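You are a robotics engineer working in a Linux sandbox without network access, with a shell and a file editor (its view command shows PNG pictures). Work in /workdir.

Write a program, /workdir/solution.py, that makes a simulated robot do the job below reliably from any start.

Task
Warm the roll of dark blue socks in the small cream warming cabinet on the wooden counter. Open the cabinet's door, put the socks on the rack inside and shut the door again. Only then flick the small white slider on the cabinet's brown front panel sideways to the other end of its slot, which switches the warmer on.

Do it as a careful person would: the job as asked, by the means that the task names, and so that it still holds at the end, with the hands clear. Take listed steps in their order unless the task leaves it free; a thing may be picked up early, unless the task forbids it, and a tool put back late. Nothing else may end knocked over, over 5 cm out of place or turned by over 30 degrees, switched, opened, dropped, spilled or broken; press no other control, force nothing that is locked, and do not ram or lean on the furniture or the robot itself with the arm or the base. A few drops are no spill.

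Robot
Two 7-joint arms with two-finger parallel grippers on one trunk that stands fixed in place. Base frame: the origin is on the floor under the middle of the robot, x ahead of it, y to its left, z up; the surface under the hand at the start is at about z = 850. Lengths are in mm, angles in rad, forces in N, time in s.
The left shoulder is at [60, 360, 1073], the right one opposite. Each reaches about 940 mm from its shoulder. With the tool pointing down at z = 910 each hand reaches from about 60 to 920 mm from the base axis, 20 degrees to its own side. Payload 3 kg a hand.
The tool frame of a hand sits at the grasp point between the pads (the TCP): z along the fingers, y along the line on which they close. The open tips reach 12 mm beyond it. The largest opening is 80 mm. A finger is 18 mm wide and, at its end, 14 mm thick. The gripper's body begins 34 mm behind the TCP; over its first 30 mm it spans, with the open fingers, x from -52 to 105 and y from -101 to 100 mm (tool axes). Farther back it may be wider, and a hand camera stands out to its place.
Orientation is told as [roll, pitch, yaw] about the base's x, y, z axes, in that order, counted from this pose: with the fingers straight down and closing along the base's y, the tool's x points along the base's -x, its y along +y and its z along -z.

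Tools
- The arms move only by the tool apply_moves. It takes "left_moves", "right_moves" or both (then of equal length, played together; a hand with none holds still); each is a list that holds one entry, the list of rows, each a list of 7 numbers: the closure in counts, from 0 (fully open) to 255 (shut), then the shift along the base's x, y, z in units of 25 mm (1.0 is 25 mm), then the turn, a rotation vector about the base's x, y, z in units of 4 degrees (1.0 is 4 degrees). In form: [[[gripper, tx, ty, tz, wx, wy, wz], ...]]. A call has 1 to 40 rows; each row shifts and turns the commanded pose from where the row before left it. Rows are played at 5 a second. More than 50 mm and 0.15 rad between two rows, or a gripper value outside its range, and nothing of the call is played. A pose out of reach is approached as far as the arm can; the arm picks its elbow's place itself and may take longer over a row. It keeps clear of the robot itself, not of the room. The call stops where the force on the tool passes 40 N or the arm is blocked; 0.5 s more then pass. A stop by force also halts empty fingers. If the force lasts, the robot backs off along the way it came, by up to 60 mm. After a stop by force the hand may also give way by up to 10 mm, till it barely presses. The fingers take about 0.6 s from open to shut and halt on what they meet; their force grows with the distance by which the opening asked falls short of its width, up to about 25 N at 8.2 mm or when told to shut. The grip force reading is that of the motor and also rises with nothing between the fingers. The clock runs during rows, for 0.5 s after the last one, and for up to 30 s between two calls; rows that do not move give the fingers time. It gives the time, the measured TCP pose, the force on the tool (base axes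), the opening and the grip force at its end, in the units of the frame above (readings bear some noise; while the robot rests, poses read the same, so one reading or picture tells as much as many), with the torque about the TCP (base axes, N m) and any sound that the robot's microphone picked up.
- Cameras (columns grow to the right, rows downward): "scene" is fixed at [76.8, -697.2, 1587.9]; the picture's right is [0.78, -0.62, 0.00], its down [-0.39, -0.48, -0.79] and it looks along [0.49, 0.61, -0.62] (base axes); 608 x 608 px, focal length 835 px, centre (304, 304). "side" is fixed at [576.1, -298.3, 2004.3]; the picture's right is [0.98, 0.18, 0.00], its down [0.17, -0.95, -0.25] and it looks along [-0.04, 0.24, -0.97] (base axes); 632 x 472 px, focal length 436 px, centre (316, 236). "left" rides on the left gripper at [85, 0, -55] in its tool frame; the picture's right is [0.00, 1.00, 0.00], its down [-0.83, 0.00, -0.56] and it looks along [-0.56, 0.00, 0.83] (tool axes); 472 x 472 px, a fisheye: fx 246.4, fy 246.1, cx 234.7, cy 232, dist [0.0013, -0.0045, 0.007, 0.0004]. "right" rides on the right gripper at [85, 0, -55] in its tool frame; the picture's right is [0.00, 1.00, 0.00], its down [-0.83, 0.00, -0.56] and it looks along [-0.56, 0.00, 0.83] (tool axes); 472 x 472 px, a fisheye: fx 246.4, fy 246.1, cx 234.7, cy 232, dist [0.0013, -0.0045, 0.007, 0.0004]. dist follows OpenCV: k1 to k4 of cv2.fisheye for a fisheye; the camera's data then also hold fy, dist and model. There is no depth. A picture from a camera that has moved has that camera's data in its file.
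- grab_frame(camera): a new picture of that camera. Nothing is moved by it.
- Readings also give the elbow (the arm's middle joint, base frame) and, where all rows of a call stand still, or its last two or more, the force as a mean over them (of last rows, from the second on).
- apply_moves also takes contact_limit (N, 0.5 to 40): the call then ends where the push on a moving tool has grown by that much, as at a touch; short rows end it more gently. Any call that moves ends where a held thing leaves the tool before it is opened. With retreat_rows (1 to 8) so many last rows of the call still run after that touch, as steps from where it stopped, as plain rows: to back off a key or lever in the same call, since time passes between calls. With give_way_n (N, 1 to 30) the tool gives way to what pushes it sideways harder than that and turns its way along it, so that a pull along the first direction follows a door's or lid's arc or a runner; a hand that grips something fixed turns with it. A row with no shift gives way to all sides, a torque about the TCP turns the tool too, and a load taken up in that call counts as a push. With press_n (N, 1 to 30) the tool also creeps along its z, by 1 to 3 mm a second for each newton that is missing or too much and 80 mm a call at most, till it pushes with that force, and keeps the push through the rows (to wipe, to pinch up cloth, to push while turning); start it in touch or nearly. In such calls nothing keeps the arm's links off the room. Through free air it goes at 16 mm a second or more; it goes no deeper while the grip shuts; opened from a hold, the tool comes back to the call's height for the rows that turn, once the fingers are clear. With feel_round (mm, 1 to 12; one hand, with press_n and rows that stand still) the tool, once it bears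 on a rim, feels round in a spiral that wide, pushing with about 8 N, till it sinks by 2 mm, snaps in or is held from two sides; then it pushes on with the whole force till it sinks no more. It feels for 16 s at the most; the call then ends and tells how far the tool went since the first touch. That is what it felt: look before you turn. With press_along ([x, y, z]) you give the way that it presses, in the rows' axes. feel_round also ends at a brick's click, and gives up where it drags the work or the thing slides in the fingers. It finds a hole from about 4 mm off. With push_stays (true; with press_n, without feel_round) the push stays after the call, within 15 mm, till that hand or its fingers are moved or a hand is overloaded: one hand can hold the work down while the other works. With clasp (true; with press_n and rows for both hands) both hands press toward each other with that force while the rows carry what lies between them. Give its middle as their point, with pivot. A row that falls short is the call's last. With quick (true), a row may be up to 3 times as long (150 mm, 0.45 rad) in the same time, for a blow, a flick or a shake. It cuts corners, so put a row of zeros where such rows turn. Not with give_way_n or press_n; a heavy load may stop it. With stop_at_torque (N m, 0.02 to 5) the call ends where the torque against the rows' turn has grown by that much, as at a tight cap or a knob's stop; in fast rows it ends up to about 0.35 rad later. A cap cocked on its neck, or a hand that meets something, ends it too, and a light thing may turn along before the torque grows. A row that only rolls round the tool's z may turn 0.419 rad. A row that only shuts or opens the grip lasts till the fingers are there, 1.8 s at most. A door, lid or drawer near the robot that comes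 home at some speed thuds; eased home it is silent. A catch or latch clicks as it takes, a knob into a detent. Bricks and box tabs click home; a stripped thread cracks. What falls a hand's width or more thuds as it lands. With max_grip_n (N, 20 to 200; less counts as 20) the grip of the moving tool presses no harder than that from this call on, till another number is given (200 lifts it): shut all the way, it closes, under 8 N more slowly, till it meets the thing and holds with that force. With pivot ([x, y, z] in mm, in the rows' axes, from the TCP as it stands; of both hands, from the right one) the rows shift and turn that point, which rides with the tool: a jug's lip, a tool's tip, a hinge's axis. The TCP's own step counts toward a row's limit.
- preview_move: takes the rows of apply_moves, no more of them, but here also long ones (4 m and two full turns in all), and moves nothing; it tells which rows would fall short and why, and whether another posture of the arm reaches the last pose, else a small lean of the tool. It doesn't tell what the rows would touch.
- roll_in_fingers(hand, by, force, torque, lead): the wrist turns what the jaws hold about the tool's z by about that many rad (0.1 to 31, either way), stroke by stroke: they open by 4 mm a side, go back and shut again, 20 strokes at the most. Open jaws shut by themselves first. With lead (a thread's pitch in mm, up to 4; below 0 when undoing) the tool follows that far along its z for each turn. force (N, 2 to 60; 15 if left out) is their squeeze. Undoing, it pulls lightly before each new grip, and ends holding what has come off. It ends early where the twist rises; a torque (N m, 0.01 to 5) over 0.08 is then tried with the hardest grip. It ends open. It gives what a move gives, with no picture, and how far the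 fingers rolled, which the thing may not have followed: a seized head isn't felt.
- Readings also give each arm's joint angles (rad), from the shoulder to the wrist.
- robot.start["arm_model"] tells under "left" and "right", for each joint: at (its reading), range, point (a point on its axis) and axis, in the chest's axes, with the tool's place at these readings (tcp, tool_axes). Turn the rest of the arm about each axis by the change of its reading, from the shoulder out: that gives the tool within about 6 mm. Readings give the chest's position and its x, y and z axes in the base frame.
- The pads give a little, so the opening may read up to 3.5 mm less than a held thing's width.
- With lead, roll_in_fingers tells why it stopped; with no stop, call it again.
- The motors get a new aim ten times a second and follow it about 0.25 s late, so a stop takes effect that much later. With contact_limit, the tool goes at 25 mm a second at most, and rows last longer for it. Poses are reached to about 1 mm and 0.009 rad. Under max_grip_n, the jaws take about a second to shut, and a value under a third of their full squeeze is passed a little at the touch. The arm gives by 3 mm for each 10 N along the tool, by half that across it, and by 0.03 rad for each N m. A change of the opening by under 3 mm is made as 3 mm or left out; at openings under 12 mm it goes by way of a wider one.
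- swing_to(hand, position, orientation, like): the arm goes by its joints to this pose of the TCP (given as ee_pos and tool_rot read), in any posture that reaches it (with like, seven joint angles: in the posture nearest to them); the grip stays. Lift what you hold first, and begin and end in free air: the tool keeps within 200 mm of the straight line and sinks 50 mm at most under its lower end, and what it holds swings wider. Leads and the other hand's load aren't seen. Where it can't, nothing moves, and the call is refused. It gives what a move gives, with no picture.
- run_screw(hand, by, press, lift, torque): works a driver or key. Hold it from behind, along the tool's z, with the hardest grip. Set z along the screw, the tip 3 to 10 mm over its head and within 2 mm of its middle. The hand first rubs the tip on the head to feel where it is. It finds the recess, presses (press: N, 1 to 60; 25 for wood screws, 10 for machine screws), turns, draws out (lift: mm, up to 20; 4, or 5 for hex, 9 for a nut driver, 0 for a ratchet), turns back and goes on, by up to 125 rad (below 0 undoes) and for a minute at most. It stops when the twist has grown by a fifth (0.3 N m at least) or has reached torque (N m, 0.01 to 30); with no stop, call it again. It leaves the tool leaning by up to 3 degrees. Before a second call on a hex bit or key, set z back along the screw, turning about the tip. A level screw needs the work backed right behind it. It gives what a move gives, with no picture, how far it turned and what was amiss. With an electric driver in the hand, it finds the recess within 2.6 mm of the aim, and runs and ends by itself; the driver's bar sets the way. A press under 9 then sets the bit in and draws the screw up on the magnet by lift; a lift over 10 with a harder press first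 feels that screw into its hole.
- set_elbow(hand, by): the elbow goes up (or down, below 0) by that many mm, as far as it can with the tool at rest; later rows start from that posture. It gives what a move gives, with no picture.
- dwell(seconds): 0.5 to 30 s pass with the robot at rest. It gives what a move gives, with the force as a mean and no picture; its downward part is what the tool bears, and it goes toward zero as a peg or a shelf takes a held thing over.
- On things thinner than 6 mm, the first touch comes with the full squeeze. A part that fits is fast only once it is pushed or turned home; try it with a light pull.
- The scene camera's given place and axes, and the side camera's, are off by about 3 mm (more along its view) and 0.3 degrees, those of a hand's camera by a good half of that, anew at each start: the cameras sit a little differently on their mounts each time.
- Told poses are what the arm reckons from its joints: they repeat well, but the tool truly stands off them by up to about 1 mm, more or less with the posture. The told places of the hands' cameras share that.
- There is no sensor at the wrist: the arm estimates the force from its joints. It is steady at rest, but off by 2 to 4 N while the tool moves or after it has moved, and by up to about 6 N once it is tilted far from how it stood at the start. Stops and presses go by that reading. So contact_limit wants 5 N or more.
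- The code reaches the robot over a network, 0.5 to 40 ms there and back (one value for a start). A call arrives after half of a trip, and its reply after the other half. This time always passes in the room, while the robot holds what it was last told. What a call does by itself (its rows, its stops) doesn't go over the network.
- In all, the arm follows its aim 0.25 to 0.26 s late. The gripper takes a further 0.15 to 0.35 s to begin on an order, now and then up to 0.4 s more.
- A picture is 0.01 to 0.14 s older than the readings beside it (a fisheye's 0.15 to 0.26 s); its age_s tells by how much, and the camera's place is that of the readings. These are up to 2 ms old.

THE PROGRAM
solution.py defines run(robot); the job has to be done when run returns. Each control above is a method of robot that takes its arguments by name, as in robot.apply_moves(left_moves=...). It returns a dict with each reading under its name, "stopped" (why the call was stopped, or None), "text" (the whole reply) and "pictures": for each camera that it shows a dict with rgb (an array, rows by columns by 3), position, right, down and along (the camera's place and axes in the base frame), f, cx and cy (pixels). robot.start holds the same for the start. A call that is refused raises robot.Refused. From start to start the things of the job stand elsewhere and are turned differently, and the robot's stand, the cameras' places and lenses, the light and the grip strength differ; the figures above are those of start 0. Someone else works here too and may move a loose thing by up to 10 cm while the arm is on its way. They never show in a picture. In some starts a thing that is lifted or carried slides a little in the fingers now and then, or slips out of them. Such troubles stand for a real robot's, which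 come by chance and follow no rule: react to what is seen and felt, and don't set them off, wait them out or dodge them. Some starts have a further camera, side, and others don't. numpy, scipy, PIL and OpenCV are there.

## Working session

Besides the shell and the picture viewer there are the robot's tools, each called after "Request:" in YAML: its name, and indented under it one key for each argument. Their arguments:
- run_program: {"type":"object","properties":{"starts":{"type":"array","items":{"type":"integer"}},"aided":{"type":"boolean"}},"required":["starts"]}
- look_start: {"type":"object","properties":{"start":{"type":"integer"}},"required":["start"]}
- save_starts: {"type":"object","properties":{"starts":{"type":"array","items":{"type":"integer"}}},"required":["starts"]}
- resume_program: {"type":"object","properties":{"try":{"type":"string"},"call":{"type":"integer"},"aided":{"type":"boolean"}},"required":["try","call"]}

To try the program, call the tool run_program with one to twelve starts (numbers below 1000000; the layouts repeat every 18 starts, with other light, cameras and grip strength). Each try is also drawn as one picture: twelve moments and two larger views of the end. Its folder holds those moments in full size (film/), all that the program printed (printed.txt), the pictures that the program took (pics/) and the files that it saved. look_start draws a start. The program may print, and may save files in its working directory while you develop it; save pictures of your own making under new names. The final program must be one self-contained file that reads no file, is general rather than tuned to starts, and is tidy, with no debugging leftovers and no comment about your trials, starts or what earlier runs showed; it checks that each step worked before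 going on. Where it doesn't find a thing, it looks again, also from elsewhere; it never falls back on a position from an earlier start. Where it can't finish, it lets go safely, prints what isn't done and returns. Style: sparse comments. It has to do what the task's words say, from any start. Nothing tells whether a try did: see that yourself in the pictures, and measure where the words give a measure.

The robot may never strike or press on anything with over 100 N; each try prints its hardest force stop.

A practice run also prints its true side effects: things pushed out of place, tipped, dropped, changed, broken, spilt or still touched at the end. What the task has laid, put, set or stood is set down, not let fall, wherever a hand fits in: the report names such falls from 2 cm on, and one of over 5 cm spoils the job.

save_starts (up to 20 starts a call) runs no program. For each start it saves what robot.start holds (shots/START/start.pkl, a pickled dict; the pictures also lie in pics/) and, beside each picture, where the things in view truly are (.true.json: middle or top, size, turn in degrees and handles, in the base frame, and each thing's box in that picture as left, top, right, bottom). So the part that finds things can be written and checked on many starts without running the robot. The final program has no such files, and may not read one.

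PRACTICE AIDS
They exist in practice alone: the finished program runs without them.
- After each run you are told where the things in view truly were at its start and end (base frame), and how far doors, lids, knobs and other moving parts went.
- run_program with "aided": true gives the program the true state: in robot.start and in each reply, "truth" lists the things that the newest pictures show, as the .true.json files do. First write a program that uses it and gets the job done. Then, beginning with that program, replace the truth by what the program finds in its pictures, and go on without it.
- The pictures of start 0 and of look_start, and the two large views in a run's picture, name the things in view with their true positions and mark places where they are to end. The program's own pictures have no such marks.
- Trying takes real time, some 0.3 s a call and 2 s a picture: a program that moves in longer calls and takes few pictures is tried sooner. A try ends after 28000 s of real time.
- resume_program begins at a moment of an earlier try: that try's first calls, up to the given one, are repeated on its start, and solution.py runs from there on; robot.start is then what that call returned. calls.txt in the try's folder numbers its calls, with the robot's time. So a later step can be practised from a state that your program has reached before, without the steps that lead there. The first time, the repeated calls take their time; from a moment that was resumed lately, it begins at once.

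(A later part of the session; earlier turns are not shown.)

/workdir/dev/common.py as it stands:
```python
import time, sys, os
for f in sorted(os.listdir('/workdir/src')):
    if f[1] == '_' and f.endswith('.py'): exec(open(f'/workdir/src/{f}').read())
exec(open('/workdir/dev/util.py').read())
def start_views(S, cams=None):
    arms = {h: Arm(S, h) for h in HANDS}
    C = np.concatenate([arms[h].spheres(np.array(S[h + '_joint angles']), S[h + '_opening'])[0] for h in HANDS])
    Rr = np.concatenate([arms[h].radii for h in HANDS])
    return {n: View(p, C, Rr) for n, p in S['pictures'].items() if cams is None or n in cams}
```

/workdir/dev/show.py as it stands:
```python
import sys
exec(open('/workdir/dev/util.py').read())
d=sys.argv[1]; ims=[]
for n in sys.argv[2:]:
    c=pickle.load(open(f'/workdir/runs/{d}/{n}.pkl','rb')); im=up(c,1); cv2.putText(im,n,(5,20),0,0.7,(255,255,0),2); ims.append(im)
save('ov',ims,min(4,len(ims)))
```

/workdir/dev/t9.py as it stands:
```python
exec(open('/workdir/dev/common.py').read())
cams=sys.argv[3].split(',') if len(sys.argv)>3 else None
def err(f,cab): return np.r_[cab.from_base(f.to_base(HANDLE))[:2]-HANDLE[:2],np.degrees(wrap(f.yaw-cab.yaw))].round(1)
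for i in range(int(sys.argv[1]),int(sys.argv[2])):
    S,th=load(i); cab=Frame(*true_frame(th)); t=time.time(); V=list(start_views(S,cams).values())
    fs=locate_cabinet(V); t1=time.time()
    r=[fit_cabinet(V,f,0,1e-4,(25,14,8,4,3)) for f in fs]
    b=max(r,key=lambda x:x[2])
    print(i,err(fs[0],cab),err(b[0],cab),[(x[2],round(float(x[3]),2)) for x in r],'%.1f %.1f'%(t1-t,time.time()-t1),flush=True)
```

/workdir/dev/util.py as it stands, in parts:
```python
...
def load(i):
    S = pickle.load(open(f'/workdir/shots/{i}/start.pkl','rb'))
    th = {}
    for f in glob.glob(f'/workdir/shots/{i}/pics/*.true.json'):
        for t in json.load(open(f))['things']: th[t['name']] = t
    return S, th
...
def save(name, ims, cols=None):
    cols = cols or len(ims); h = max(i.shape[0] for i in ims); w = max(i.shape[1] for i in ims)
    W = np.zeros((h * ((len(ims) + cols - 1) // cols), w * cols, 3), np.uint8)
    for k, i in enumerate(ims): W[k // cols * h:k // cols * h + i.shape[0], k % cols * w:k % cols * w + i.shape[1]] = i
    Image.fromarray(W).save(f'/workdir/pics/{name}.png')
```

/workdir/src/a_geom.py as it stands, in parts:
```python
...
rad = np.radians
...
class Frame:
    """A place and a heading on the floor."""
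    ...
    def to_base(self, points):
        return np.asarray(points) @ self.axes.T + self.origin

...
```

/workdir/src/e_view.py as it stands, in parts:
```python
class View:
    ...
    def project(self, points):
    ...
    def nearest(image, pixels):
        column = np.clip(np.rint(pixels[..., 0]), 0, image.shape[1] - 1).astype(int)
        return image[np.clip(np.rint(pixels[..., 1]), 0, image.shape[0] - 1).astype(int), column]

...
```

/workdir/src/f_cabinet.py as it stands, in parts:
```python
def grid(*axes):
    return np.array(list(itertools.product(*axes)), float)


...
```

View /workdir/start0/pics/000_scene.png

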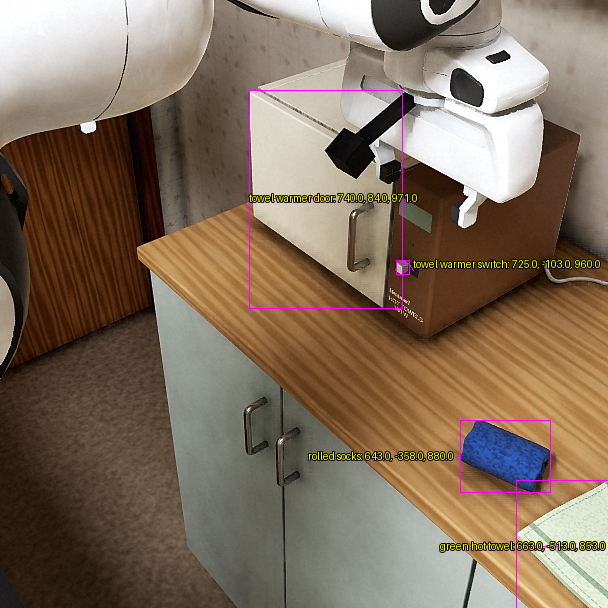

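```bash
cd /workdir && ls runs/004_start0 && cat runs/004_start0/printed.txt | cut -c1-330 | head -90; python3 dev/show.py 004_start0 pre post s0 s1 s2 s3 c0 f0
```

```text
c0.pkl
c1.pkl
calls.txt
f0.pkl
f1.pkl
f2.pkl
f3.pkl
film
film.png
pics
post.pkl
pre.pkl
printed.txt
s0.pkl
s1.pkl
s2.pkl
s3.pkl
s4.pkl
s5.pkl
solution.py
  r swing 0.00 t 2.2 [508.0, -476.8, 1218.7] F [1.3, 2.4, 1.9] op 80.0 0.0 q [-0.3  -0.32  0.04  2.04  0.01  1.41  0.09]  door 0.0 sw 0.0 socks [643.0, -358.0, 880.0] 108.0 0 
  r swing 0.01 t 3.6 [372.6, -622.9, 1219.7] F [2.3, 1.2, 1.9] op 80.0 0.0 q [-0.69 -0.5  -0.01  2.2   0.    1.4   0.  ]  door 0.0 sw 0.0 socks [643.0, -358.0, 880.0] 108.0 0 
DOOR (10, 40, 60, True) 1.0071651245060886
  l play2 t 6.9 [467.3, 259.8, 1121.8] F [0.0, -0.1, -1.3] op 33.9 0.1 q [ 0.15 -0.43  0.08  2.38  0.04  1.19  0.21]  door 0.0 sw 0.0 socks [643.0, -358.0, 880.0] 108.0 0 
  l swing 0.07 t 8.4 [496.6, 247.3, 999.9] F [-2.5, 0.2, 0.5] op 33.9 0.1 q [ 0.09  0.01  0.37  2.27 -0.56  1.31 -0.18]  door 0.0 sw 0.0 socks [643.0, -358.0, 880.0] 108.0 0 
  l swing 0.03 t 10.0 [533.2, 169.1, 912.0] F [-2.1, 0.4, 0.7] op 33.9 0.0 q [-0.14  0.44  0.83  2.16 -1.17  1.42 -0.58]  door 0.0 sw 0.0 socks [643.0, -358.0, 880.0] 108.0 0 
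  l swing 0.04 t 11.5 [568.2, 32.5, 894.3] F [-0.2, -0.5, -1.2] op 33.9 0.1 q [-0.21  0.81  1.12  2.05 -1.72  1.48 -0.97]  door 0.0 sw 0.0 socks [643.0, -358.0, 880.0] 108.0 0 
  l swing 0.08 t 13.0 [645.2, -41.7, 1003.3] F [0.5, -0.8, -1.1] op 33.9 0.1 q [-0.37  1.2   1.48  1.94 -2.29  1.57 -1.33]  door 0.0 sw 0.0 socks [643.0, -358.0, 880.0] 108.0 0 
  l play4 t 16.2 [699.6, -32.1, 971.3] F [-0.5, -1.0, -3.0] op 33.9 0.1 q [-0.33  1.25  1.39  1.79 -2.35  1.46 -1.36]  door 0.0 sw 0.0 socks [643.0, -358.0, 880.0] 108.0 0 
  l play2 t 17.5 [699.6, -32.2, 971.3] F [-0.3, -1.6, -3.1] op 9.9 25.0 q [-0.33  1.25  1.39  1.79 -2.35  1.46 -1.36]  door 0.0 sw 0.0 socks [643.0, -358.0, 880.0] 108.0 0 
SEMANTICS
  l play1 t 18.2 [699.6, -32.2, 971.3] F [-0.4, -0.5, 3.2] op 9.9 24.7 q [-0.33  1.25  1.39  1.79 -2.35  1.46 -1.36]  door 0.0 sw 0.0 socks [643.0, -358.0, 880.0] 108.0 0 
  l play2 t 19.2 [699.7, -32.2, 971.3] F [-0.3, -0.6, 3.1] op 9.9 25.5 q [-0.33  1.25  1.39  1.79 -2.35  1.46 -1.36]  door 0.0 sw 0.0 socks [643.0, -358.0, 880.0] 108.0 0 
  l play2 t 20.1 [699.7, -32.2, 971.3] F [-0.3, -0.6, 3.3] op 9.9 24.7 q [-0.33  1.25  1.39  1.79 -2.35  1.46 -1.36]  door 0.0 sw 0.0 socks [643.0, -358.0, 880.0] 108.0 0 
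  l play2 t 21.1 [699.7, -32.2, 971.3] F [-0.3, -0.5, 3.2] op 9.9 25.8 q [-0.33  1.25  1.39  1.79 -2.35  1.46 -1.36]  door 0.0 sw 0.0 socks [643.0, -358.0, 880.0] 108.0 0 
  l play1 t 21.9 [699.7, -32.2, 971.3] F [-0.3, -0.6, 3.1] op 9.9 24.9 q [-0.33  1.25  1.39  1.79 -2.35  1.46 -1.36]  door 0.0 sw 0.0 socks [643.0, -358.0, 880.0] 108.0 0 
  l play1 t 22.6 [699.7, -32.2, 971.3] F [-0.3, -1.1, -2.1] op 9.9 24.5 q [-0.33  1.26  1.4   1.79 -2.36  1.47 -1.36]  door 0.0 sw 0.0 socks [643.0, -358.0, 880.0] 108.0 0 
  l play2 t 23.6 [699.6, -32.2, 971.3] F [-0.3, -1.0, -2.8] op 9.9 24.3 q [-0.33  1.26  1.4   1.79 -2.36  1.47 -1.36]  door 0.0 sw 0.0 socks [643.0, -358.0, 880.0] 108.0 0 
PULL
  l play1 t 24.3 [699.2, -32.2, 971.3] F [3.0, -1.6, -2.5] op 9.9 25.0 q [-0.33  1.26  1.4   1.8  -2.36  1.47 -1.36]  door 0.1 sw 0.0 socks [643.0, -358.0, 880.0] 108.0 0 
  l play1 t 25.1 [697.1, -31.8, 971.2] F [3.9, -1.6, -2.3] op 9.9 25.1 q [-0.34  1.26  1.4   1.8  -2.35  1.47 -1.36]  door 0.5 sw 0.0 socks [643.0, -358.0, 880.0] 108.0 0 
  l play1 t 25.8 [695.4, -31.5, 971.1] F [3.3, 1.4, -1.7] op 9.9 24.5 q [-0.34  1.25  1.4   1.81 -2.35  1.47 -1.36]  door 0.9 sw 0.0 socks [643.0, -358.0, 880.0] 108.0 0 
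  l play1 t 26.5 [693.6, -31.2, 971.3] F [3.0, 1.9, -2.3] op 9.9 25.9 q [-0.34  1.25  1.4   1.82 -2.35  1.47 -1.36]  door 1.2 sw 0.0 socks [643.0, -358.0, 880.0] 108.0 0 
  l play1 t 27.3 [692.0, -31.4, 971.4] F [2.7, 2.2, -2.2] op 9.9 24.9 q [-0.34  1.25  1.4   1.82 -2.35  1.47 -1.35]  door 1.6 sw 0.0 socks [643.0, -358.0, 880.0] 108.0 0 
  l play26 t 33.2 [460.3, 270.4, 971.4] F [-2.7, -3.2, -4.4] op 9.9 24.4 q [-1.74  1.    1.4   2.61 -2.49 -0.1  -2.11]  door 89.7 sw 0.0 socks [643.0, -358.0, 880.0] 108.0 0 
  l play2 t 34.6 [461.3, 269.6, 971.4] F [-0.2, -4.0, -4.2] op 33.9 0.0 q [-1.74  1.    1.4   2.61 -2.49 -0.1  -2.1 ]  door 89.6 sw 0.0 socks [643.0, -358.0, 880.0] 108.0 0 
  l play3 t 35.8 [431.5, 307.1, 997.9] F [2.5, -3.0, -3.9] op 33.9 0.1 q [-1.95  0.86  1.5   2.65 -2.47 -0.28 -2.08]  door 89.6 sw 0.0 socks [643.0, -358.0, 880.0] 108.0 0 
  l swing 0.01 t 37.6 [470.0, 491.8, 900.9] F [0.1, -2.2, -1.2] op 33.9 0.0 q [-1.87  0.43  1.15  2.6  -1.85 -0.12 -1.71]  door 89.6 sw 0.0 socks [643.0, -358.0, 880.0] 108.0 0 
  l swing 0.06 t 39.1 [397.6, 739.9, 955.2] F [-0.2, -0.8, 0.1] op 33.9 0.0 q [-1.86 -0.    0.87  2.55 -1.27  0.04 -1.31]  door 89.6 sw 0.0 socks [643.0, -358.0, 880.0] 108.0 0 
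  l swing 0.00 t 40.7 [251.6, 861.4, 1180.4] F [0.0, -0.6, 0.0] op 33.9 0.0 q [-1.72 -0.43  0.47  2.5  -0.67  0.22 -0.92]  door 89.6 sw 0.0 socks [643.0, -358.0, 880.0] 108.0 0 
  l swing 0.04 t 42.4 [313.0, 784.8, 1207.5] F [-1.6, -0.8, -0.1] op 33.9 0.1 q [-1.18 -0.46  0.2   2.35 -0.35  0.82 -0.45]  door 89.6 sw 0.0 socks [643.0, -358.0, 880.0] 108.0 0 
  l swing 0.01 t 43.9 [373.5, 622.8, 1218.9] F [-2.3, 1.3, -1.3] op 33.9 0.0 q [-0.69 -0.5  -0.    2.2  -0.    1.4   0.  ]  door 89.6 sw 0.0 socks [643.0, -358.0, 880.0] 108.0 0 
LOAD (1, 0, -160, -140, 120) 0.728056640625 [-0.01  0.27  0.4   2.1  -1.12  1.23 -0.85]
  r swing 0.01 t 51.4 [522.1, -527.3, 1103.6] F [2.8, -0.5, 1.0] op 80.0 0.0 q [-0.36 -0.11  0.2   2.15 -0.56  1.32 -0.42]  door 89.6 sw 0.0 socks [643.0, -358.0, 880.0] 108.0 0 
  r swing 0.02 t 53.6 [620.6, -289.3, 974.7] F [2.0, -2.4, -1.5] op 80.0 0.2 q [ 0.01  0.27  0.38  2.1  -1.11  1.23 -0.85]  door 89.6 sw 0.0 socks [643.0, -358.0, 880.0] 108.0 0 
  r play6 t 59.1 [634.3, -332.0, 882.9] F [1.9, -2.0, 2.4] op 80.0 0.1 q [-0.02  0.45  0.29  2.09 -1.28  1.11 -0.72]  door 89.6 sw 0.0 socks [643.0, -358.0, 880.0] 108.0 0 
  r play2 t 61.0 [634.3, -331.9, 883.2] F [2.1, -2.2, 2.2] op 41.9 22.0 q [-0.01  0.45  0.29  2.09 -1.28  1.11 -0.72]  door 89.6 sw 0.0 socks [643.0, -359.0, 880.0] 108.0 0 
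  r play4 t 62.3 [635.3, -332.9, 922.8] F [1.0, -1.0, 0.3] op 41.9 21.8 q [-0.02  0.36  0.31  2.1  -1.22  1.13 -0.79]  door 89.6 sw 0.0 socks [644.0, -360.0, 919.0] 108.0 0 
  r play40 t 70.9 [614.1, 49.9, 923.1] F [1.7, -1.6, 0.9] op 41.9 21.6 q [ 0.24  0.53  0.51  1.93 -1.75  0.74 -1.05]  door 89.6 sw 0.0 socks [643.0, 49.0, 920.0] 177.0 0 
  r play2 t 71.9 [613.9, 77.8, 923.0] F [1.1, -3.0, 0.9] op 41.9 22.0 q [ 0.27  0.58  0.52  1.87 -1.75  0.74 -1.09]  door 89.6 sw 0.0 socks [643.0, 78.0, 919.0] -180.0 0 
  r play21 t 74.1 [653.6, 81.6, 923.7] F [0.9, -1.8, 3.1] op 0.0 18.5 q [ 0.27  0.66  0.5   1.75 -1.74  0.73 -1.16]  door 89.6 sw 0.0 socks [668.0, 82.0, 880.0] -180.0 0 ['stopped in row 4 (right hand): the held thing left the tool; the commanded pose is now the measured one']
  r play40 t 78.5 [720.2, 88.8, 919.2] F [-0.4, -0.6, 2.3] op 0.0 18.4 q [ 0.28  0.82  0.47  1.5  -1.69  0.69 -1.32]  door 89.6 sw 0.0 socks [687.0, 84.0, 879.0] -180.0 1 ["stopped in row 19 (right hand): the force on the tool changed by as much as was asked; the commanded pose now lies on the row's line, as far along as the too
  r play2 t 80.3 [720.9, 89.0, 918.5] F [1.2, -1.2, 1.5] op 80.0 0.1 q [ 0.28  0.82  0.47  1.49 -1.68  0.69 -1.32]  door 89.6 sw 0.0 socks [688.0, 84.0, 878.0] 179.0 1 
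  r play29 t 81.7 [757.9, 91.1, 921.3] F [-0.5, -1.3, 3.8] op 80.0 0.1 q [ 0.29  0.92  0.47  1.33 -1.62  0.68 -1.45]  door 89.6 sw 0.0 socks [708.0, 86.0, 879.0] 180.0 0 ['stops so far: 1, the hardest at 40 N', 'stopped in row 5 (right hand): the force on the tool passed its limit at 40 N (the readings are from after the stop); 
  r swing 0.05 t 83.8 [703.0, 34.5, 906.9] F [3.3, 1.0, 8.7] op 80.0 0.3 q [ 0.2   0.77  0.53  1.57 -1.32  0.86 -1.19]  door 89.6 sw 0.0 socks [681.0, 62.0, 880.0] 160.0 0 ['stops so far: 1, the hardest at 40 N']
  r swing 0.03 t 85.0 [620.5, -30.4, 890.5] F [6.1, 2.0, 15.7] op 80.0 0.2 q [ 0.17  0.59  0.52  1.81 -0.94  0.98 -0.95]  door 89.6 sw 0.0 socks [609.0, 13.0, 880.0] 120.0 18 ['stops so far: 1, the hardest at 40 N']
  r swing 0.05 t 86.7 [629.7, -48.0, 1164.0] F [1.6, -1.1, 1.1] op 80.0 0.0 q [ 0.13  0.15  0.54  1.76 -0.69  1.1  -0.74]  door 89.6 sw 0.0 socks [610.0, 13.0, 881.0] 120.0 19 ['stops so far: 1, the hardest at 40 N']
  r swing 0.03 t 88.2 [515.6, -71.9, 1412.0] F [2.6, -1.2, 1.5] op 80.0 0.1 q [ 0.13 -0.32  0.48  1.73 -0.41  1.17 -0.54]  door 89.6 sw 0.0 socks [610.0, 13.0, 881.0] 120.0 19 ['stops so far: 1, the hardest at 40 N']
  r swing 0.01 t 89.7 [304.4, -93.9, 1577.7] F [2.3, -1.2, 2.2] op 80.0 0.1 q [ 0.14 -0.78  0.44  1.7  -0.18  1.26 -0.31]  door 89.6 sw 0.0 socks [610.0, 13.0, 881.0] 120.0 19 ['stops so far: 1, the hardest at 40 N']
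  r swing 0.02 t 91.1 [468.6, -373.4, 1409.6] F [2.6, 0.2, 1.2] op 80.0 0.1 q [-0.26 -0.64  0.21  1.95 -0.1   1.33 -0.15]  door 89.6 sw 0.0 socks [610.0, 13.0, 881.0] 120.0 19 ['stops so far: 1, the hardest at 40 N']
  r swing 0.01 t 93.3 [373.7, -623.0, 1219.1] F [3.0, 3.0, 2.2] op 80.0 0.1 q [-0.69 -0.5  -0.01  2.2  -0.    1.4   0.  ]  door 89.6 sw 0.0 socks [610.0, 13.0, 881.0] 120.0 19 ['stops so far: 1, the hardest at 40 N']
SHUT (0, -20, 60, False) 1.0055844327457035
  l swing 0.02 t 96.4 [404.7, 556.4, 1169.8] F [-1.4, -2.2, -1.5] op 33.9 0.0 q [-0.9  -0.47  0.26  2.26  0.24  1.45 -0.52]  door 89.6 sw 0.0 socks [610.0, 13.0, 881.0] 120.0 19 ['stops so far: 1, the hardest at 40 N']
  l swing 0.07 t 97.8 [427.5, 492.2, 1117.8] F [-0.9, -0.1, -0.4] op 33.9 0.0 q [-0.99 -0.43  0.43  2.33  0.45  1.49 -1.01]  door 89.6 sw 0.0 socks [610.0, 13.0, 881.0] 120.0 19 ['stops so far: 1, the hardest at 40 N']
  l swing 0.08 t 99.2 [443.4, 431.4, 1069.8] F [-0.5, 0.1, -1.2] op 33.9 0.0 q [-1.15 -0.38  0.67  2.38  0.68  1.52 -1.51]  door 89.6 sw 0.0 socks [610.0, 13.0, 881.0] 120.0 19 ['stops so far: 1, the hardest at 40 N']
  l swing 0.09 t 100.7 [454.1, 376.1, 1031.2] F [-1.6, -1.3, -2.8] op 33.9 0.1 q [-1.32 -0.34  0.9   2.44  0.91  1.55 -2.02]  door 89.6 sw 0.0 socks [610.0, 13.0, 881.0] 120.0 19 ['stops so far: 1, the hardest at 40 N']
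  l swing 0.09 t 102.1 [461.8, 326.9, 1003.4] F [-2.1, -2.4, -3.4] op 33.9 0.1 q [-1.5  -0.28  1.15  2.51  1.14  1.58 -2.54]  door 89.6 sw 0.0 socks [610.0, 13.0, 881.0] 120.0 19 ['stops so far: 1, the hardest at 40 N']
  l play4 t 105.3 [462.3, 269.2, 971.0] F [-0.4, -1.6, -4.4] op 33.9 0.1 q [-1.44 -0.25  1.26  2.57  1.26  1.44 -2.54]  door 89.6 sw 0.0 socks [610.0, 13.0, 881.0] 120.0 19 ['stops so far: 1, the hardest at 40 N']
  l play2 t 106.7 [462.2, 269.3, 971.0] F [-1.1, -1.7, -4.5] op 9.9 25.6 q [-1.44 -0.25  1.26  2.57  1.26  1.44 -2.54]  door 89.6 sw 0.0 socks [610.0, 13.0, 881.0] 120.0 19 ['stops so far: 1, the hardest at 40 N']
  l play24 t 112.4 [644.1, -20.1, 969.9] F [-4.6, -0.3, -1.1] op 0.0 19.4 q [-1.45 -0.93  1.99  1.91  2.48  0.34 -1.66]  door 15.6 sw 0.0 socks [714.0, -26.0, 881.0] 138.0 19 ['stops so far: 2, the hardest at 52 N', 'stopped in row 24 (left hand): the force on the tool passed its limit at 52 N (the readings are from after the st
  l play6 t 114.1 [661.5, -25.3, 970.5] F [-31.0, 5.3, -3.5] op 0.0 19.3 q [-1.51 -0.95  2.01  1.84  2.42  0.33 -1.6 ]  door 12.0 sw 0.0 socks [722.0, -27.0, 881.0] 138.0 20 ['stops so far: 2, the hardest at 52 N']
  l play5 t 115.2 [658.6, -26.5, 968.4] F [-15.4, 0.2, -3.9] op 0.0 19.5 q [-1.5  -0.95  2.02  1.85  2.43  0.33 -1.61]  door 12.8 sw 0.0 socks [722.0, -29.0, 881.0] 137.0 19 ['stops so far: 3, the hardest at 52 N', 'stopped in row 3 (left hand): the force on the tool passed its limit at 50 N (the readings are from after the stop
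  l play7 t 116.6 [660.0, -29.1, 967.3] F [-14.6, 2.0, -3.4] op 0.0 19.5 q [-1.5  -0.96  2.02  1.84  2.42  0.33 -1.59]  door 12.8 sw 0.0 socks [724.0, -31.0, 881.0] 136.0 19 ['stops so far: 4, the hardest at 52 N', 'stopped in row 5 (left hand): the force on the tool passed its limit at 47 N (the readings are from after the stop
  l play7 t 118.2 [670.8, -30.0, 969.6] F [-8.8, 1.8, -2.7] op 0.0 19.8 q [-1.53 -0.97  2.02  1.8   2.38  0.33 -1.55]  door 10.5 sw 0.0 socks [730.0, -38.0, 881.0] 101.0 15 ['stops so far: 5, the hardest at 52 N', 'stopped in row 6 (left hand): the force on the tool passed its limit at 50 N (the readings are from after the stop)
  l play6 t 120.1 [674.1, -35.3, 967.7] F [-12.7, 0.0, -1.6] op 0.0 19.0 q [-1.54 -0.99  2.02  1.78  2.38  0.34 -1.53]  door 9.9 sw 0.0 socks [732.0, -36.0, 881.0] 99.0 16 ['stops so far: 6, the hardest at 52 N', 'stopped in row 6 (left hand): the force on the tool passed its limit at 47 N (the readings are from after the stop);
  l play6 t 121.6 [675.5, -35.3, 968.2] F [-12.7, -0.2, -2.4] op 0.0 19.8 q [-1.54 -1.    2.02  1.78  2.36  0.34 -1.51]  door 9.8 sw 0.0 socks [733.0, -35.0, 881.0] 99.0 16 ['stops so far: 7, the hardest at 52 N', 'stopped in row 5 (left hand): the force on the tool passed its limit at 47 N (the readings are from after the stop)
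  l play7 t 123.1 [679.9, -37.2, 969.4] F [-8.0, -1.1, 1.6] op 0.0 19.5 q [-1.54 -1.01  2.01  1.77  2.34  0.35 -1.48]  door 11.0 sw 0.0 socks [741.0, -39.0, 881.0] 97.0 15 ['stops so far: 8, the hardest at 52 N', 'stopped in row 5 (left hand): the force on the tool passed its limit at 47 N (the readings are from after the stop);
  l play2 t 124.9 [673.8, -44.7, 968.4] F [-9.6, -10.1, -1.5] op 31.4 0.0 q [-1.53 -1.01  2.01  1.77  2.35  0.35 -1.48]  door 10.8 sw 0.0 socks [742.0, -38.0, 881.0] 96.0 15 ['stops so far: 8, the hardest at 52 N']
  l play4 t 126.2 [664.2, -7.8, 998.0] F [1.4, -1.6, -2.9] op 33.9 0.2 q [-1.47 -0.95  1.98  1.84  2.31  0.22 -1.43]  door 15.6 sw 0.0 socks [736.0, -24.0, 880.0] 90.0 5 ['stops so far: 8, the hardest at 52 N']
FLICK (5, 62, True) 1.0110173727915734
  l play2 t 127.7 [664.0, -7.6, 998.1] F [1.3, -1.0, -2.7] op 30.1 0.1 q [-1.47 -0.95  1.98  1.84  2.31  0.22 -1.43]  door 15.7 sw 0.0 socks [736.0, -24.0, 880.0] 90.0 5 ['stops so far: 8, the hardest at 52 N']
  l swing 0.01 t 129.2 [644.9, -71.4, 1070.9] F [0.8, -3.1, -3.0] op 29.8 0.1 q [-1.37 -0.92  1.93  1.8   1.83  0.14 -1.4 ]  door 16.0 sw 0.0 socks [734.0, -36.0, 880.0] 92.0 4 ['stops so far: 8, the hardest at 52 N']
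  l swing 0.04 t 130.6 [610.7, -145.3, 1149.3] F [1.9, -1.7, -3.5] op 30.1 0.0 q [-1.28 -0.87  1.9   1.77  1.32  0.05 -1.35]  door 17.1 sw 0.0 socks [732.0, -36.0, 880.0] 92.0 0 ['stops so far: 8, the hardest at 52 N']
  l swing 0.05 t 132.1 [632.0, -142.4, 1072.5] F [1.8, -1.0, -3.3] op 30.1 0.0 q [-1.32 -1.09  1.88  1.77  1.02  0.14 -1.9 ]  door 17.1 sw 0.0 socks [732.0, -36.0, 880.0] 92.0 0 ['stops so far: 8, the hardest at 52 N']
  l swing 0.05 t 133.6 [657.9, -107.2, 989.8] F [0.8, -2.5, -1.9] op 30.1 0.1 q [-1.37 -1.32  1.84  1.77  0.73  0.23 -2.44]  door 17.1 sw 0.0 socks [732.0, -36.0, 880.0] 92.0 0 ['stops so far: 8, the hardest at 52 N']
  l play3 t 135.2 [671.0, -107.1, 982.6] F [0.4, -2.4, -1.2] op 30.1 0.1 q [-1.41 -1.34  1.85  1.72  0.72  0.23 -2.42]  door 16.3 sw 0.0 socks [734.0, -35.0, 880.0] 92.0 0 ['stops so far: 8, the hardest at 52 N', "stopped in row 2 (left hand): the force on the tool changed by as much as was asked; the commanded pose now lies on 
  l play1 t 136.0 [670.9, -108.4, 983.0] F [0.2, -2.1, -1.7] op 30.1 0.1 q [-1.41 -1.34  1.85  1.72  0.72  0.24 -2.42]  door 16.3 sw 0.0 socks [734.0, -35.0, 880.0] 92.0 0 ['stops so far: 8, the hardest at 52 N']
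  l play1 t 136.7 [670.9, -110.4, 983.0] F [0.6, -3.1, -1.5] op 30.1 0.0 q [-1.41 -1.35  1.85  1.71  0.71  0.24 -2.41]  door 16.3 sw 0.0 socks [734.0, -35.0, 880.0] 92.0 0 ['stops so far: 8, the hardest at 52 N']
  l play1 t 137.5 [671.1, -113.0, 983.4] F [1.0, -2.6, -1.7] op 30.1 0.0 q [-1.42 -1.35  1.85  1.71  0.71  0.24 -2.41]  door 16.4 sw 0.0 socks [734.0, -35.0, 880.0] 92.0 0 ['stops so far: 8, the hardest at 52 N']
  l play1 t 138.2 [671.2, -114.2, 983.0] F [1.5, -1.5, -1.7] op 30.1 0.1 q [-1.42 -1.35  1.85  1.7   0.71  0.25 -2.4 ]  door 16.4 sw 0.0 socks [734.0, -35.0, 880.0] 92.0 0 ['stops so far: 8, the hardest at 52 N']
  l play1 t 139.0 [670.7, -116.4, 983.0] F [1.3, -0.6, -1.8] op 30.1 0.0 q [-1.42 -1.35  1.85  1.7   0.71  0.25 -2.4 ]  door 16.4 sw 0.0 socks [734.0, -35.0, 880.0] 92.0 0 ['stops so far: 8, the hardest at 52 N']
  l play1 t 139.7 [671.6, -118.4, 983.1] F [0.9, -0.7, -1.9] op 30.1 0.0 q [-1.42 -1.36  1.84  1.69  0.7   0.26 -2.4 ]  door 16.4 sw 0.0 socks [734.0, -35.0, 880.0] 92.0 0 ['stops so far: 8, the hardest at 52 N']
  l play1 t 140.5 [670.8, -120.9, 983.0] F [0.3, -0.6, -2.7] op 30.1 0.1 q [-1.42 -1.36  1.84  1.68  0.7   0.26 -2.39]  door 16.4 sw 0.0 socks [734.0, -35.0, 880.0] 92.0 0 ['stops so far: 8, the hardest at 52 N']
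  l play1 t 141.2 [671.3, -123.0, 983.3] F [0.8, -0.3, -4.0] op 30.1 0.0 q [-1.42 -1.36  1.84  1.67  0.7   0.27 -2.38]  door 16.4 sw 0.0 socks [734.0, -35.0, 880.0] 92.0 0 ['stops so far: 8, the hardest at 52 N']
  l play1 t 142.0 [671.5, -124.2, 983.3] F [0.3, -0.3, -3.6] op 30.1 0.1 q [-1.42 -1.37  1.84  1.67  0.7   0.27 -2.38]  door 16.4 sw 0.0 socks [734.0, -35.0, 880.0] 92.0 0 ['stops so far: 8, the hardest at 52 N']
  l play1 t 142.7 [671.1, -126.6, 983.5] F [1.4, -0.8, -4.1] op 30.1 0.0 q [-1.42 -1.37  1.84  1.66  0.69  0.28 -2.38]  door 16.4 sw 0.0 socks [734.0, -35.0, 880.0] 92.0 0 ['stops so far: 8, the hardest at 52 N']
  l play1 t 143.5 [671.1, -128.1, 983.5] F [1.5, -0.4, -4.1] op 30.1 0.1 q [-1.42 -1.37  1.84  1.66  0.69  0.28 -2.37]  door 16.4 sw 0.0 socks [734.0, -35.0, 880.0] 92.0 0 ['stops so far: 8, the hardest at 52 N']
  l play1 t 144.2 [671.2, -130.4, 983.5] F [0.8, -1.0, -3.6] op 30.1 0.0 q [-1.42 -1.38  1.83  1.65  0.69  0.29 -2.37]  door 16.4 sw 0.0 socks [734.0, -35.0, 880.0] 92.0 0 ['stops so far: 8, the hardest at 52 N']
  l play1 t 145.0 [670.8, -132.4, 983.4] F [0.5, -1.1, -2.6] op 30.1 0.0 q [-1.42 -1.38  1.83  1.64  0.69  0.29 -2.36]  door 16.4 sw 0.0 socks [734.0, -35.0, 880.0] 92.0 0 ['stops so far: 8, the hardest at 52 N']
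  l play1 t 145.7 [671.3, -134.2, 982.7] F [0.6, -1.0, -2.5] op 30.1 0.1 q [-1.43 -1.38  1.83  1.64  0.69  0.3  -2.36]  door 16.4 sw 0.0 socks [734.0, -35.0, 880.0] 92.0 0 ['stops so far: 8, the hardest at 52 N']
```

View /workdir/pics/ov.png

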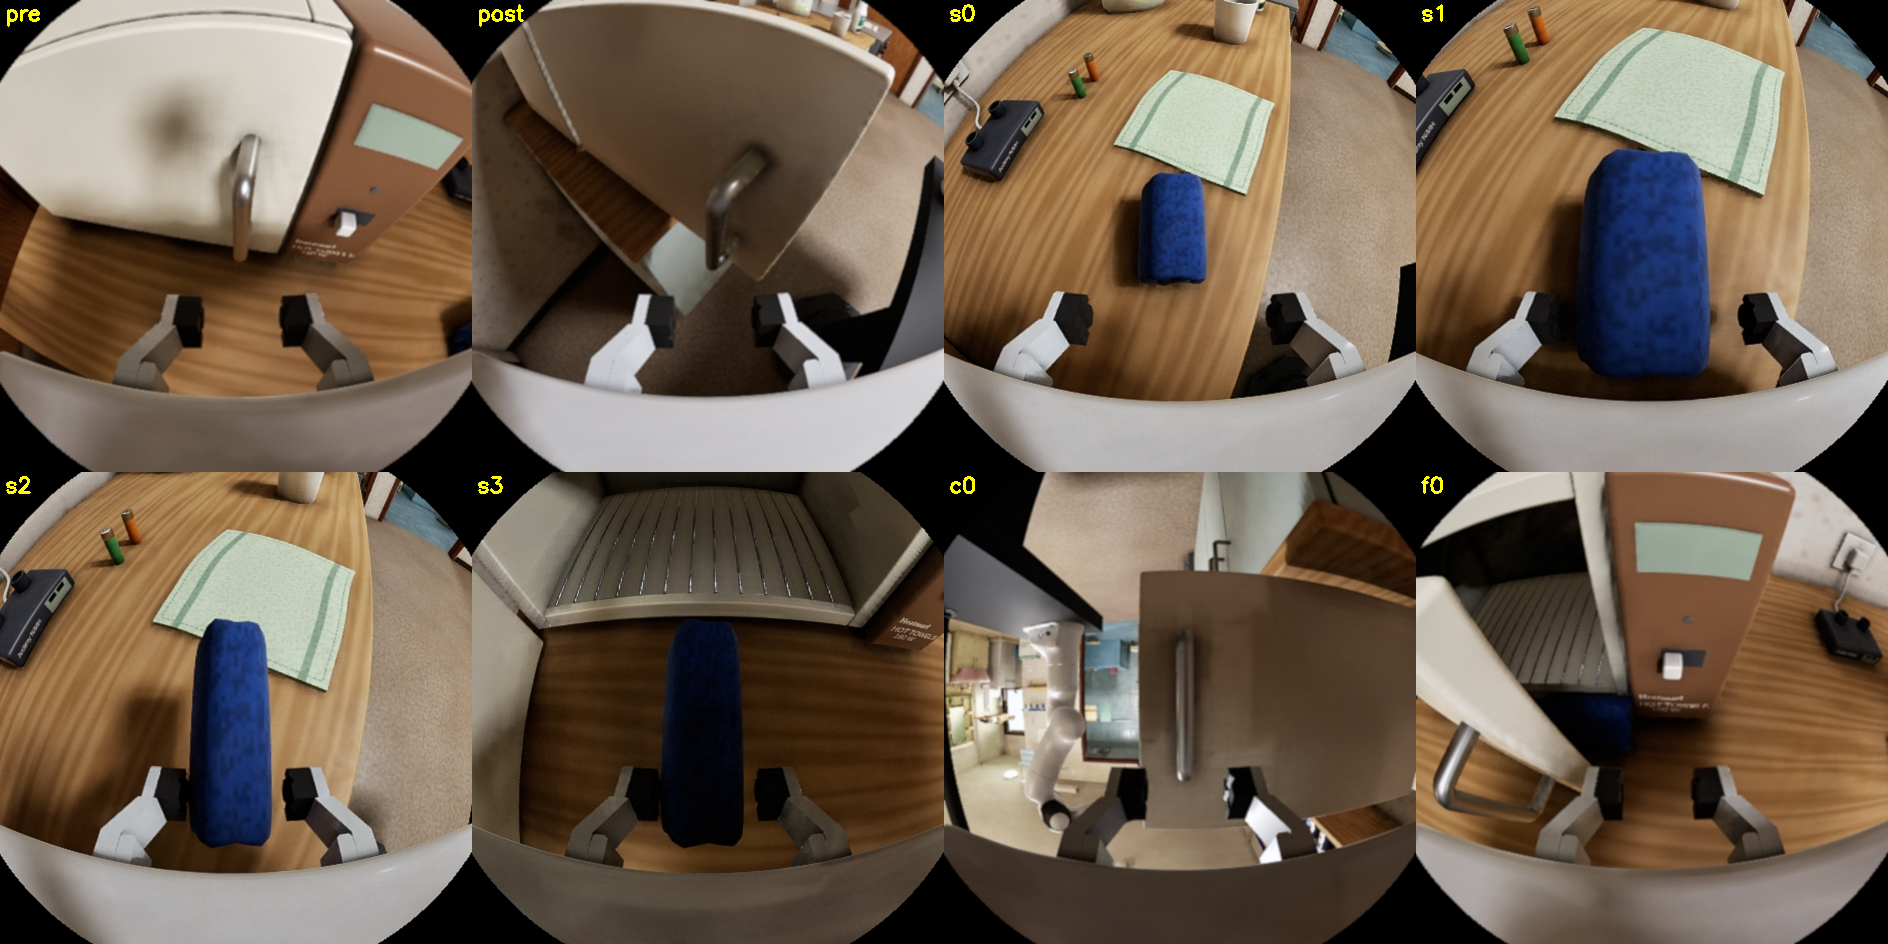

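```bash
cd /workdir && grep -h -o "\[['\"].*" runs/*/printed.txt | sed 's/[0-9]\+/N/g' | sort | uniq -c | sort -rn | head -20; grep -n -i "short\|reach" runs/00[23]*/printed.txt | cut -c1-700 | head; head -5 runs/004_start0/calls.txt; cat shots/0/pics/000_scene.true.json | head -c 2500
```

```text
     38 ['stops so far: N, the hardest at N N']
      7 ['stops so far: N, the hardest at N N', 'stopped in row N (left hand): the force on the tool passed its limit at N N (the readings are from after the stop); the commanded pose is now the measured one']
      1 ['stops so far: N, the hardest at N N', 'stopped in row N (right hand): the force on the tool passed its limit at N N (the readings are from after the stop); the commanded pose is now the measured one']
      1 ['stops so far: N, the hardest at N N', "stopped in row N (left hand): the force on the tool changed by as much as was asked; the commanded pose now lies on the row's line, as far along as the tool got"]
      1 ['stopped', 'text', 'clock', 'left_ee_pos', 'left_tool_rot', 'left_contact_force', 'left_wrist_torque', 'left_opening', 'left_gripper_force', 'left_joint angles', 'left_elbow', 'right_ee_pos', 'right_tool_rot', 'right_contact_force', 'right_wrist_torque', 'right_opening', 'right_gripper_force', 'right_joint angles', 'right_elbow', "left joints allow a turn about the tool's z of", 'chest position', 'chest axes', 'truth', 'pictures']
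      1 ['stopped in row N (right hand): the held thing left the tool; the commanded pose is now the measured one']
      1 ["stopped in row N (right hand): the force on the tool changed by as much as was asked; the commanded pose now lies on the row's line, as far along as the tool got"]
runs/002_start0/printed.txt:1:{'stopped': None, 'text': 'every row is in reach', 'every row is in reach': '', 'truth': [{'name': 'towel warmer door', 'centre': [740.0, 84.0, 971.0], 'handles': [[700.0, -32.0, 971.0]], 'moves': 'turns', 'axis': [0.0, 0.0, -1.0], 'pivot': [732.0, 238.0, 864.0], 'now': 0.0, 'shut_open': [0.0, 105.0]}, {'name': 'rolled socks', 'centre': [643.0, -358.0, 880.0], 'size': [85.0, 70.0, 59.0], 'yaw': 108.0, 'tilt': 0, 'foot_top_z': [850.0, 909.0]}, {'name': 'towel warmer switch', 'centre': [725.0, -103.0, 960.0], 'handles': [[723.0, -103.0, 960.0]], 'moves': 'slides', 'axis': [0.0, -1.0, 0.0], 'now': 0.0, 'shut_open': [0.0, 14.0]}, {'name': 'green hot towel', 'centre'
1 2.2 s swing_to
2 3.6 s swing_to
3 6.9 s apply_moves
4 8.4 s swing_to
5 10.0 s swing_to
{"time_s": 0.0, "things": [{"name": "towel warmer door", "centre": [740.0, 84.0, 971.0], "handles": [[700.0, -32.0, 971.0]], "moves": "turns", "axis": [0.0, 0.0, -1.0], "pivot": [732.0, 238.0, 864.0], "now": 0.0, "shut_open": [0.0, 105.0], "box": [249, 90, 402, 308]}, {"name": "rolled socks", "centre": [643.0, -358.0, 880.0], "size": [85.0, 70.0, 59.0], "yaw": 108.0, "tilt": 0, "foot_top_z": [850.0, 909.0], "box": [460, 420, 550, 492]}, {"name": "towel warmer switch", "centre": [725.0, -103.0, 960.0], "handles": [[723.0, -103.0, 960.0]], "moves": "slides", "axis": [0.0, -1.0, 0.0], "now": 0.0, "shut_open": [0.0, 14.0], "box": [396, 260, 409, 274]}, {"name": "green hot towel", "centre": [663.0, -513.0, 853.0], "corners":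 [[731.0, -599.0, 853.0], [747.0, -442.0, 853.0], [591.0, -424.0, 853.0], [575.0, -580.0, 853.0]], "top_z": 854.0, "own_corners": [[591.0, -424.0, 853.0], [575.0, -580.0, 853.0], [731.0, -599.0, 853.0], [747.0, -442.0, 853.0]], "lies_open": 1.0, "box": [516, 480, 608, 608]}]}
```

```bash
cd /workdir && OMP_NUM_THREADS=1 python3 dev/t9.py 0 18 scene,left,right
```

```text
0 [-1.  6.  0.] [-0.2  2.2 -0. ] [(200, 0.79), (201, 0.8), (200, 0.79)] 1.6 0.5
1 [11.   8.7 -1. ] [-3.4 -2.9 -0.8] [(141, 0.61), (142, 0.61), (115, 0.5)] 1.5 0.6
2 [ 0.4  1.  -1. ] [-0.8 -0.9 -0. ] [(275, 0.92), (275, 0.92), (269, 0.9)] 1.6 0.6
3 [ 5.3 13.1 -2. ] [ 0.5  1.6 -0.1] [(254, 0.94), (253, 0.94), (255, 0.95)] 1.6 0.5
4 [10.3  0.5  1. ] [-0.2 -2.7 -0. ] [(205, 0.91), (205, 0.91), (61, 0.29)] 1.6 0.5
5 [5. 0. 0.] [-1.3 -3.7 -0.3] [(190, 0.7), (191, 0.7), (190, 0.7)] 1.5 0.5
6 [ 5. -6.  0.] [ 2.  -0.7 -0.8] [(207, 0.96), (207, 0.96), (208, 0.96)] 1.5 0.5
7 [0. 6. 0.] [-1.2  1.2 -1. ] [(222, 0.85), (220, 0.84), (223, 0.85)] 1.5 0.5
8 [ 6. -7.  0.] [-2.  -0.7 -0.1] [(238, 0.9), (244, 0.93), (236, 0.9)] 1.6 0.5
9 [-1.  0.  0.] [-0.4  2.5 -0.5] [(249, 0.92), (250, 0.92), (249, 0.92)] 1.5 0.5
10 [-1.  5.  0.] [-2.9 -1.1 -0.1] [(258, 0.97), (258, 0.97), (257, 0.97)] 1.5 0.5
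11 [-1.7  7.1 -2. ] [-0.8 -1.5 -0.3] [(214, 0.93), (213, 0.93), (214, 0.93)] 1.5 0.5
12 [28.7  8.3 -4. ] [-1.1 -1.7  0.1] [(217, 0.79), (217, 0.79), (218, 0.79)] 1.5 0.6
13 [ 6.1  8.5 -3. ] [ 0.7 -0.7 -0.5] [(174, 0.98), (174, 0.98), (174, 0.98)] 1.5 0.5
14 [12. -7.  0.] [ 0.  -0.2 -1.1] [(157, 0.69), (158, 0.69), (57, 0.26)] 1.5 0.6
15 [-1. -7.  0.] [-2.  -0.3 -0.2] [(225, 0.83), (222, 0.82), (17, 0.12)] 1.5 0.6
16 [0. 6. 0.] [-0.8 -1.7 -0.6] [(229, 0.87), (230, 0.87), (228, 0.87)] 1.5 0.5
17 [11.7 -0.9  1. ] [-2.9 -1.1 -0.6] [(214, 0.89), (106, 0.44), (55, 0.23)] 1.5 0.6
```

```bash
cd /workdir && cat > dev/t10.py <<'EOF'
exec(open('/workdir/dev/common.py').read())
# visual hull of the roll in its true frame
g=grid(np.arange(-50,51,2.),np.arange(-44,45,1.),np.arange(846,916,1.))
num=np.zeros(len(g)); den=np.zeros(len(g)); crops=[]
for i in range(54):
    S,th=load(i); t=th['rolled socks']; f=Frame(*t['centre'][:2],rad(t['yaw']))
    for n,v in start_views(S).items():
        d=np.linalg.norm(v.eye-t['centre']); px=v.project(np.array(t['centre']))
        if not v.nearest(v.free,px): continue
        m=((v.log[...,1]-v.log[...,2])<-0.15)
        if not v.nearest(m,px): continue
        sc=v.data['f']/d
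        if sc<0.6: continue
        P=v.project(f.to_base(g)); fr=v.nearest(v.free,P)
        num+=fr*v.nearest(m,P); den+=fr
        if n=='scene' and len(crops)<24 and 60<px[0]<548 and 60<px[1]<548:
            c=np.ascontiguousarray(v.data['rgb'][int(px[1])-60:int(px[1])+60,int(px[0])-60:int(px[0])+60])
            c=(255*(c/255.)**0.6).astype(np.uint8)
            c=cv2.resize(c,None,fx=2.5,fy=2.5,interpolation=cv2.INTER_CUBIC); cv2.putText(c,'%d %d'%(i,t['yaw']),(5,20),0,0.6,(255,255,0),2); crops.append(c)
H=(num/den).reshape(51,89,70)
ims=[cv2.resize((255*a**3).astype(np.uint8),None,fx=fx,fy=fy,interpolation=cv2.INTER_NEAREST) for a,fx,fy in ((H[25].T[::-1],3,3),(H[:,:,34].T,6,3),(H[:,44].T[::-1],6,3),(H[:,:,8].T,6,3))]
save('ov',crops+[np.dstack([a[:300,:300]]*3) for a in ims],6)
EOF
OMP_NUM_THREADS=1 python3 dev/t10.py
```

```text
(no output)
```

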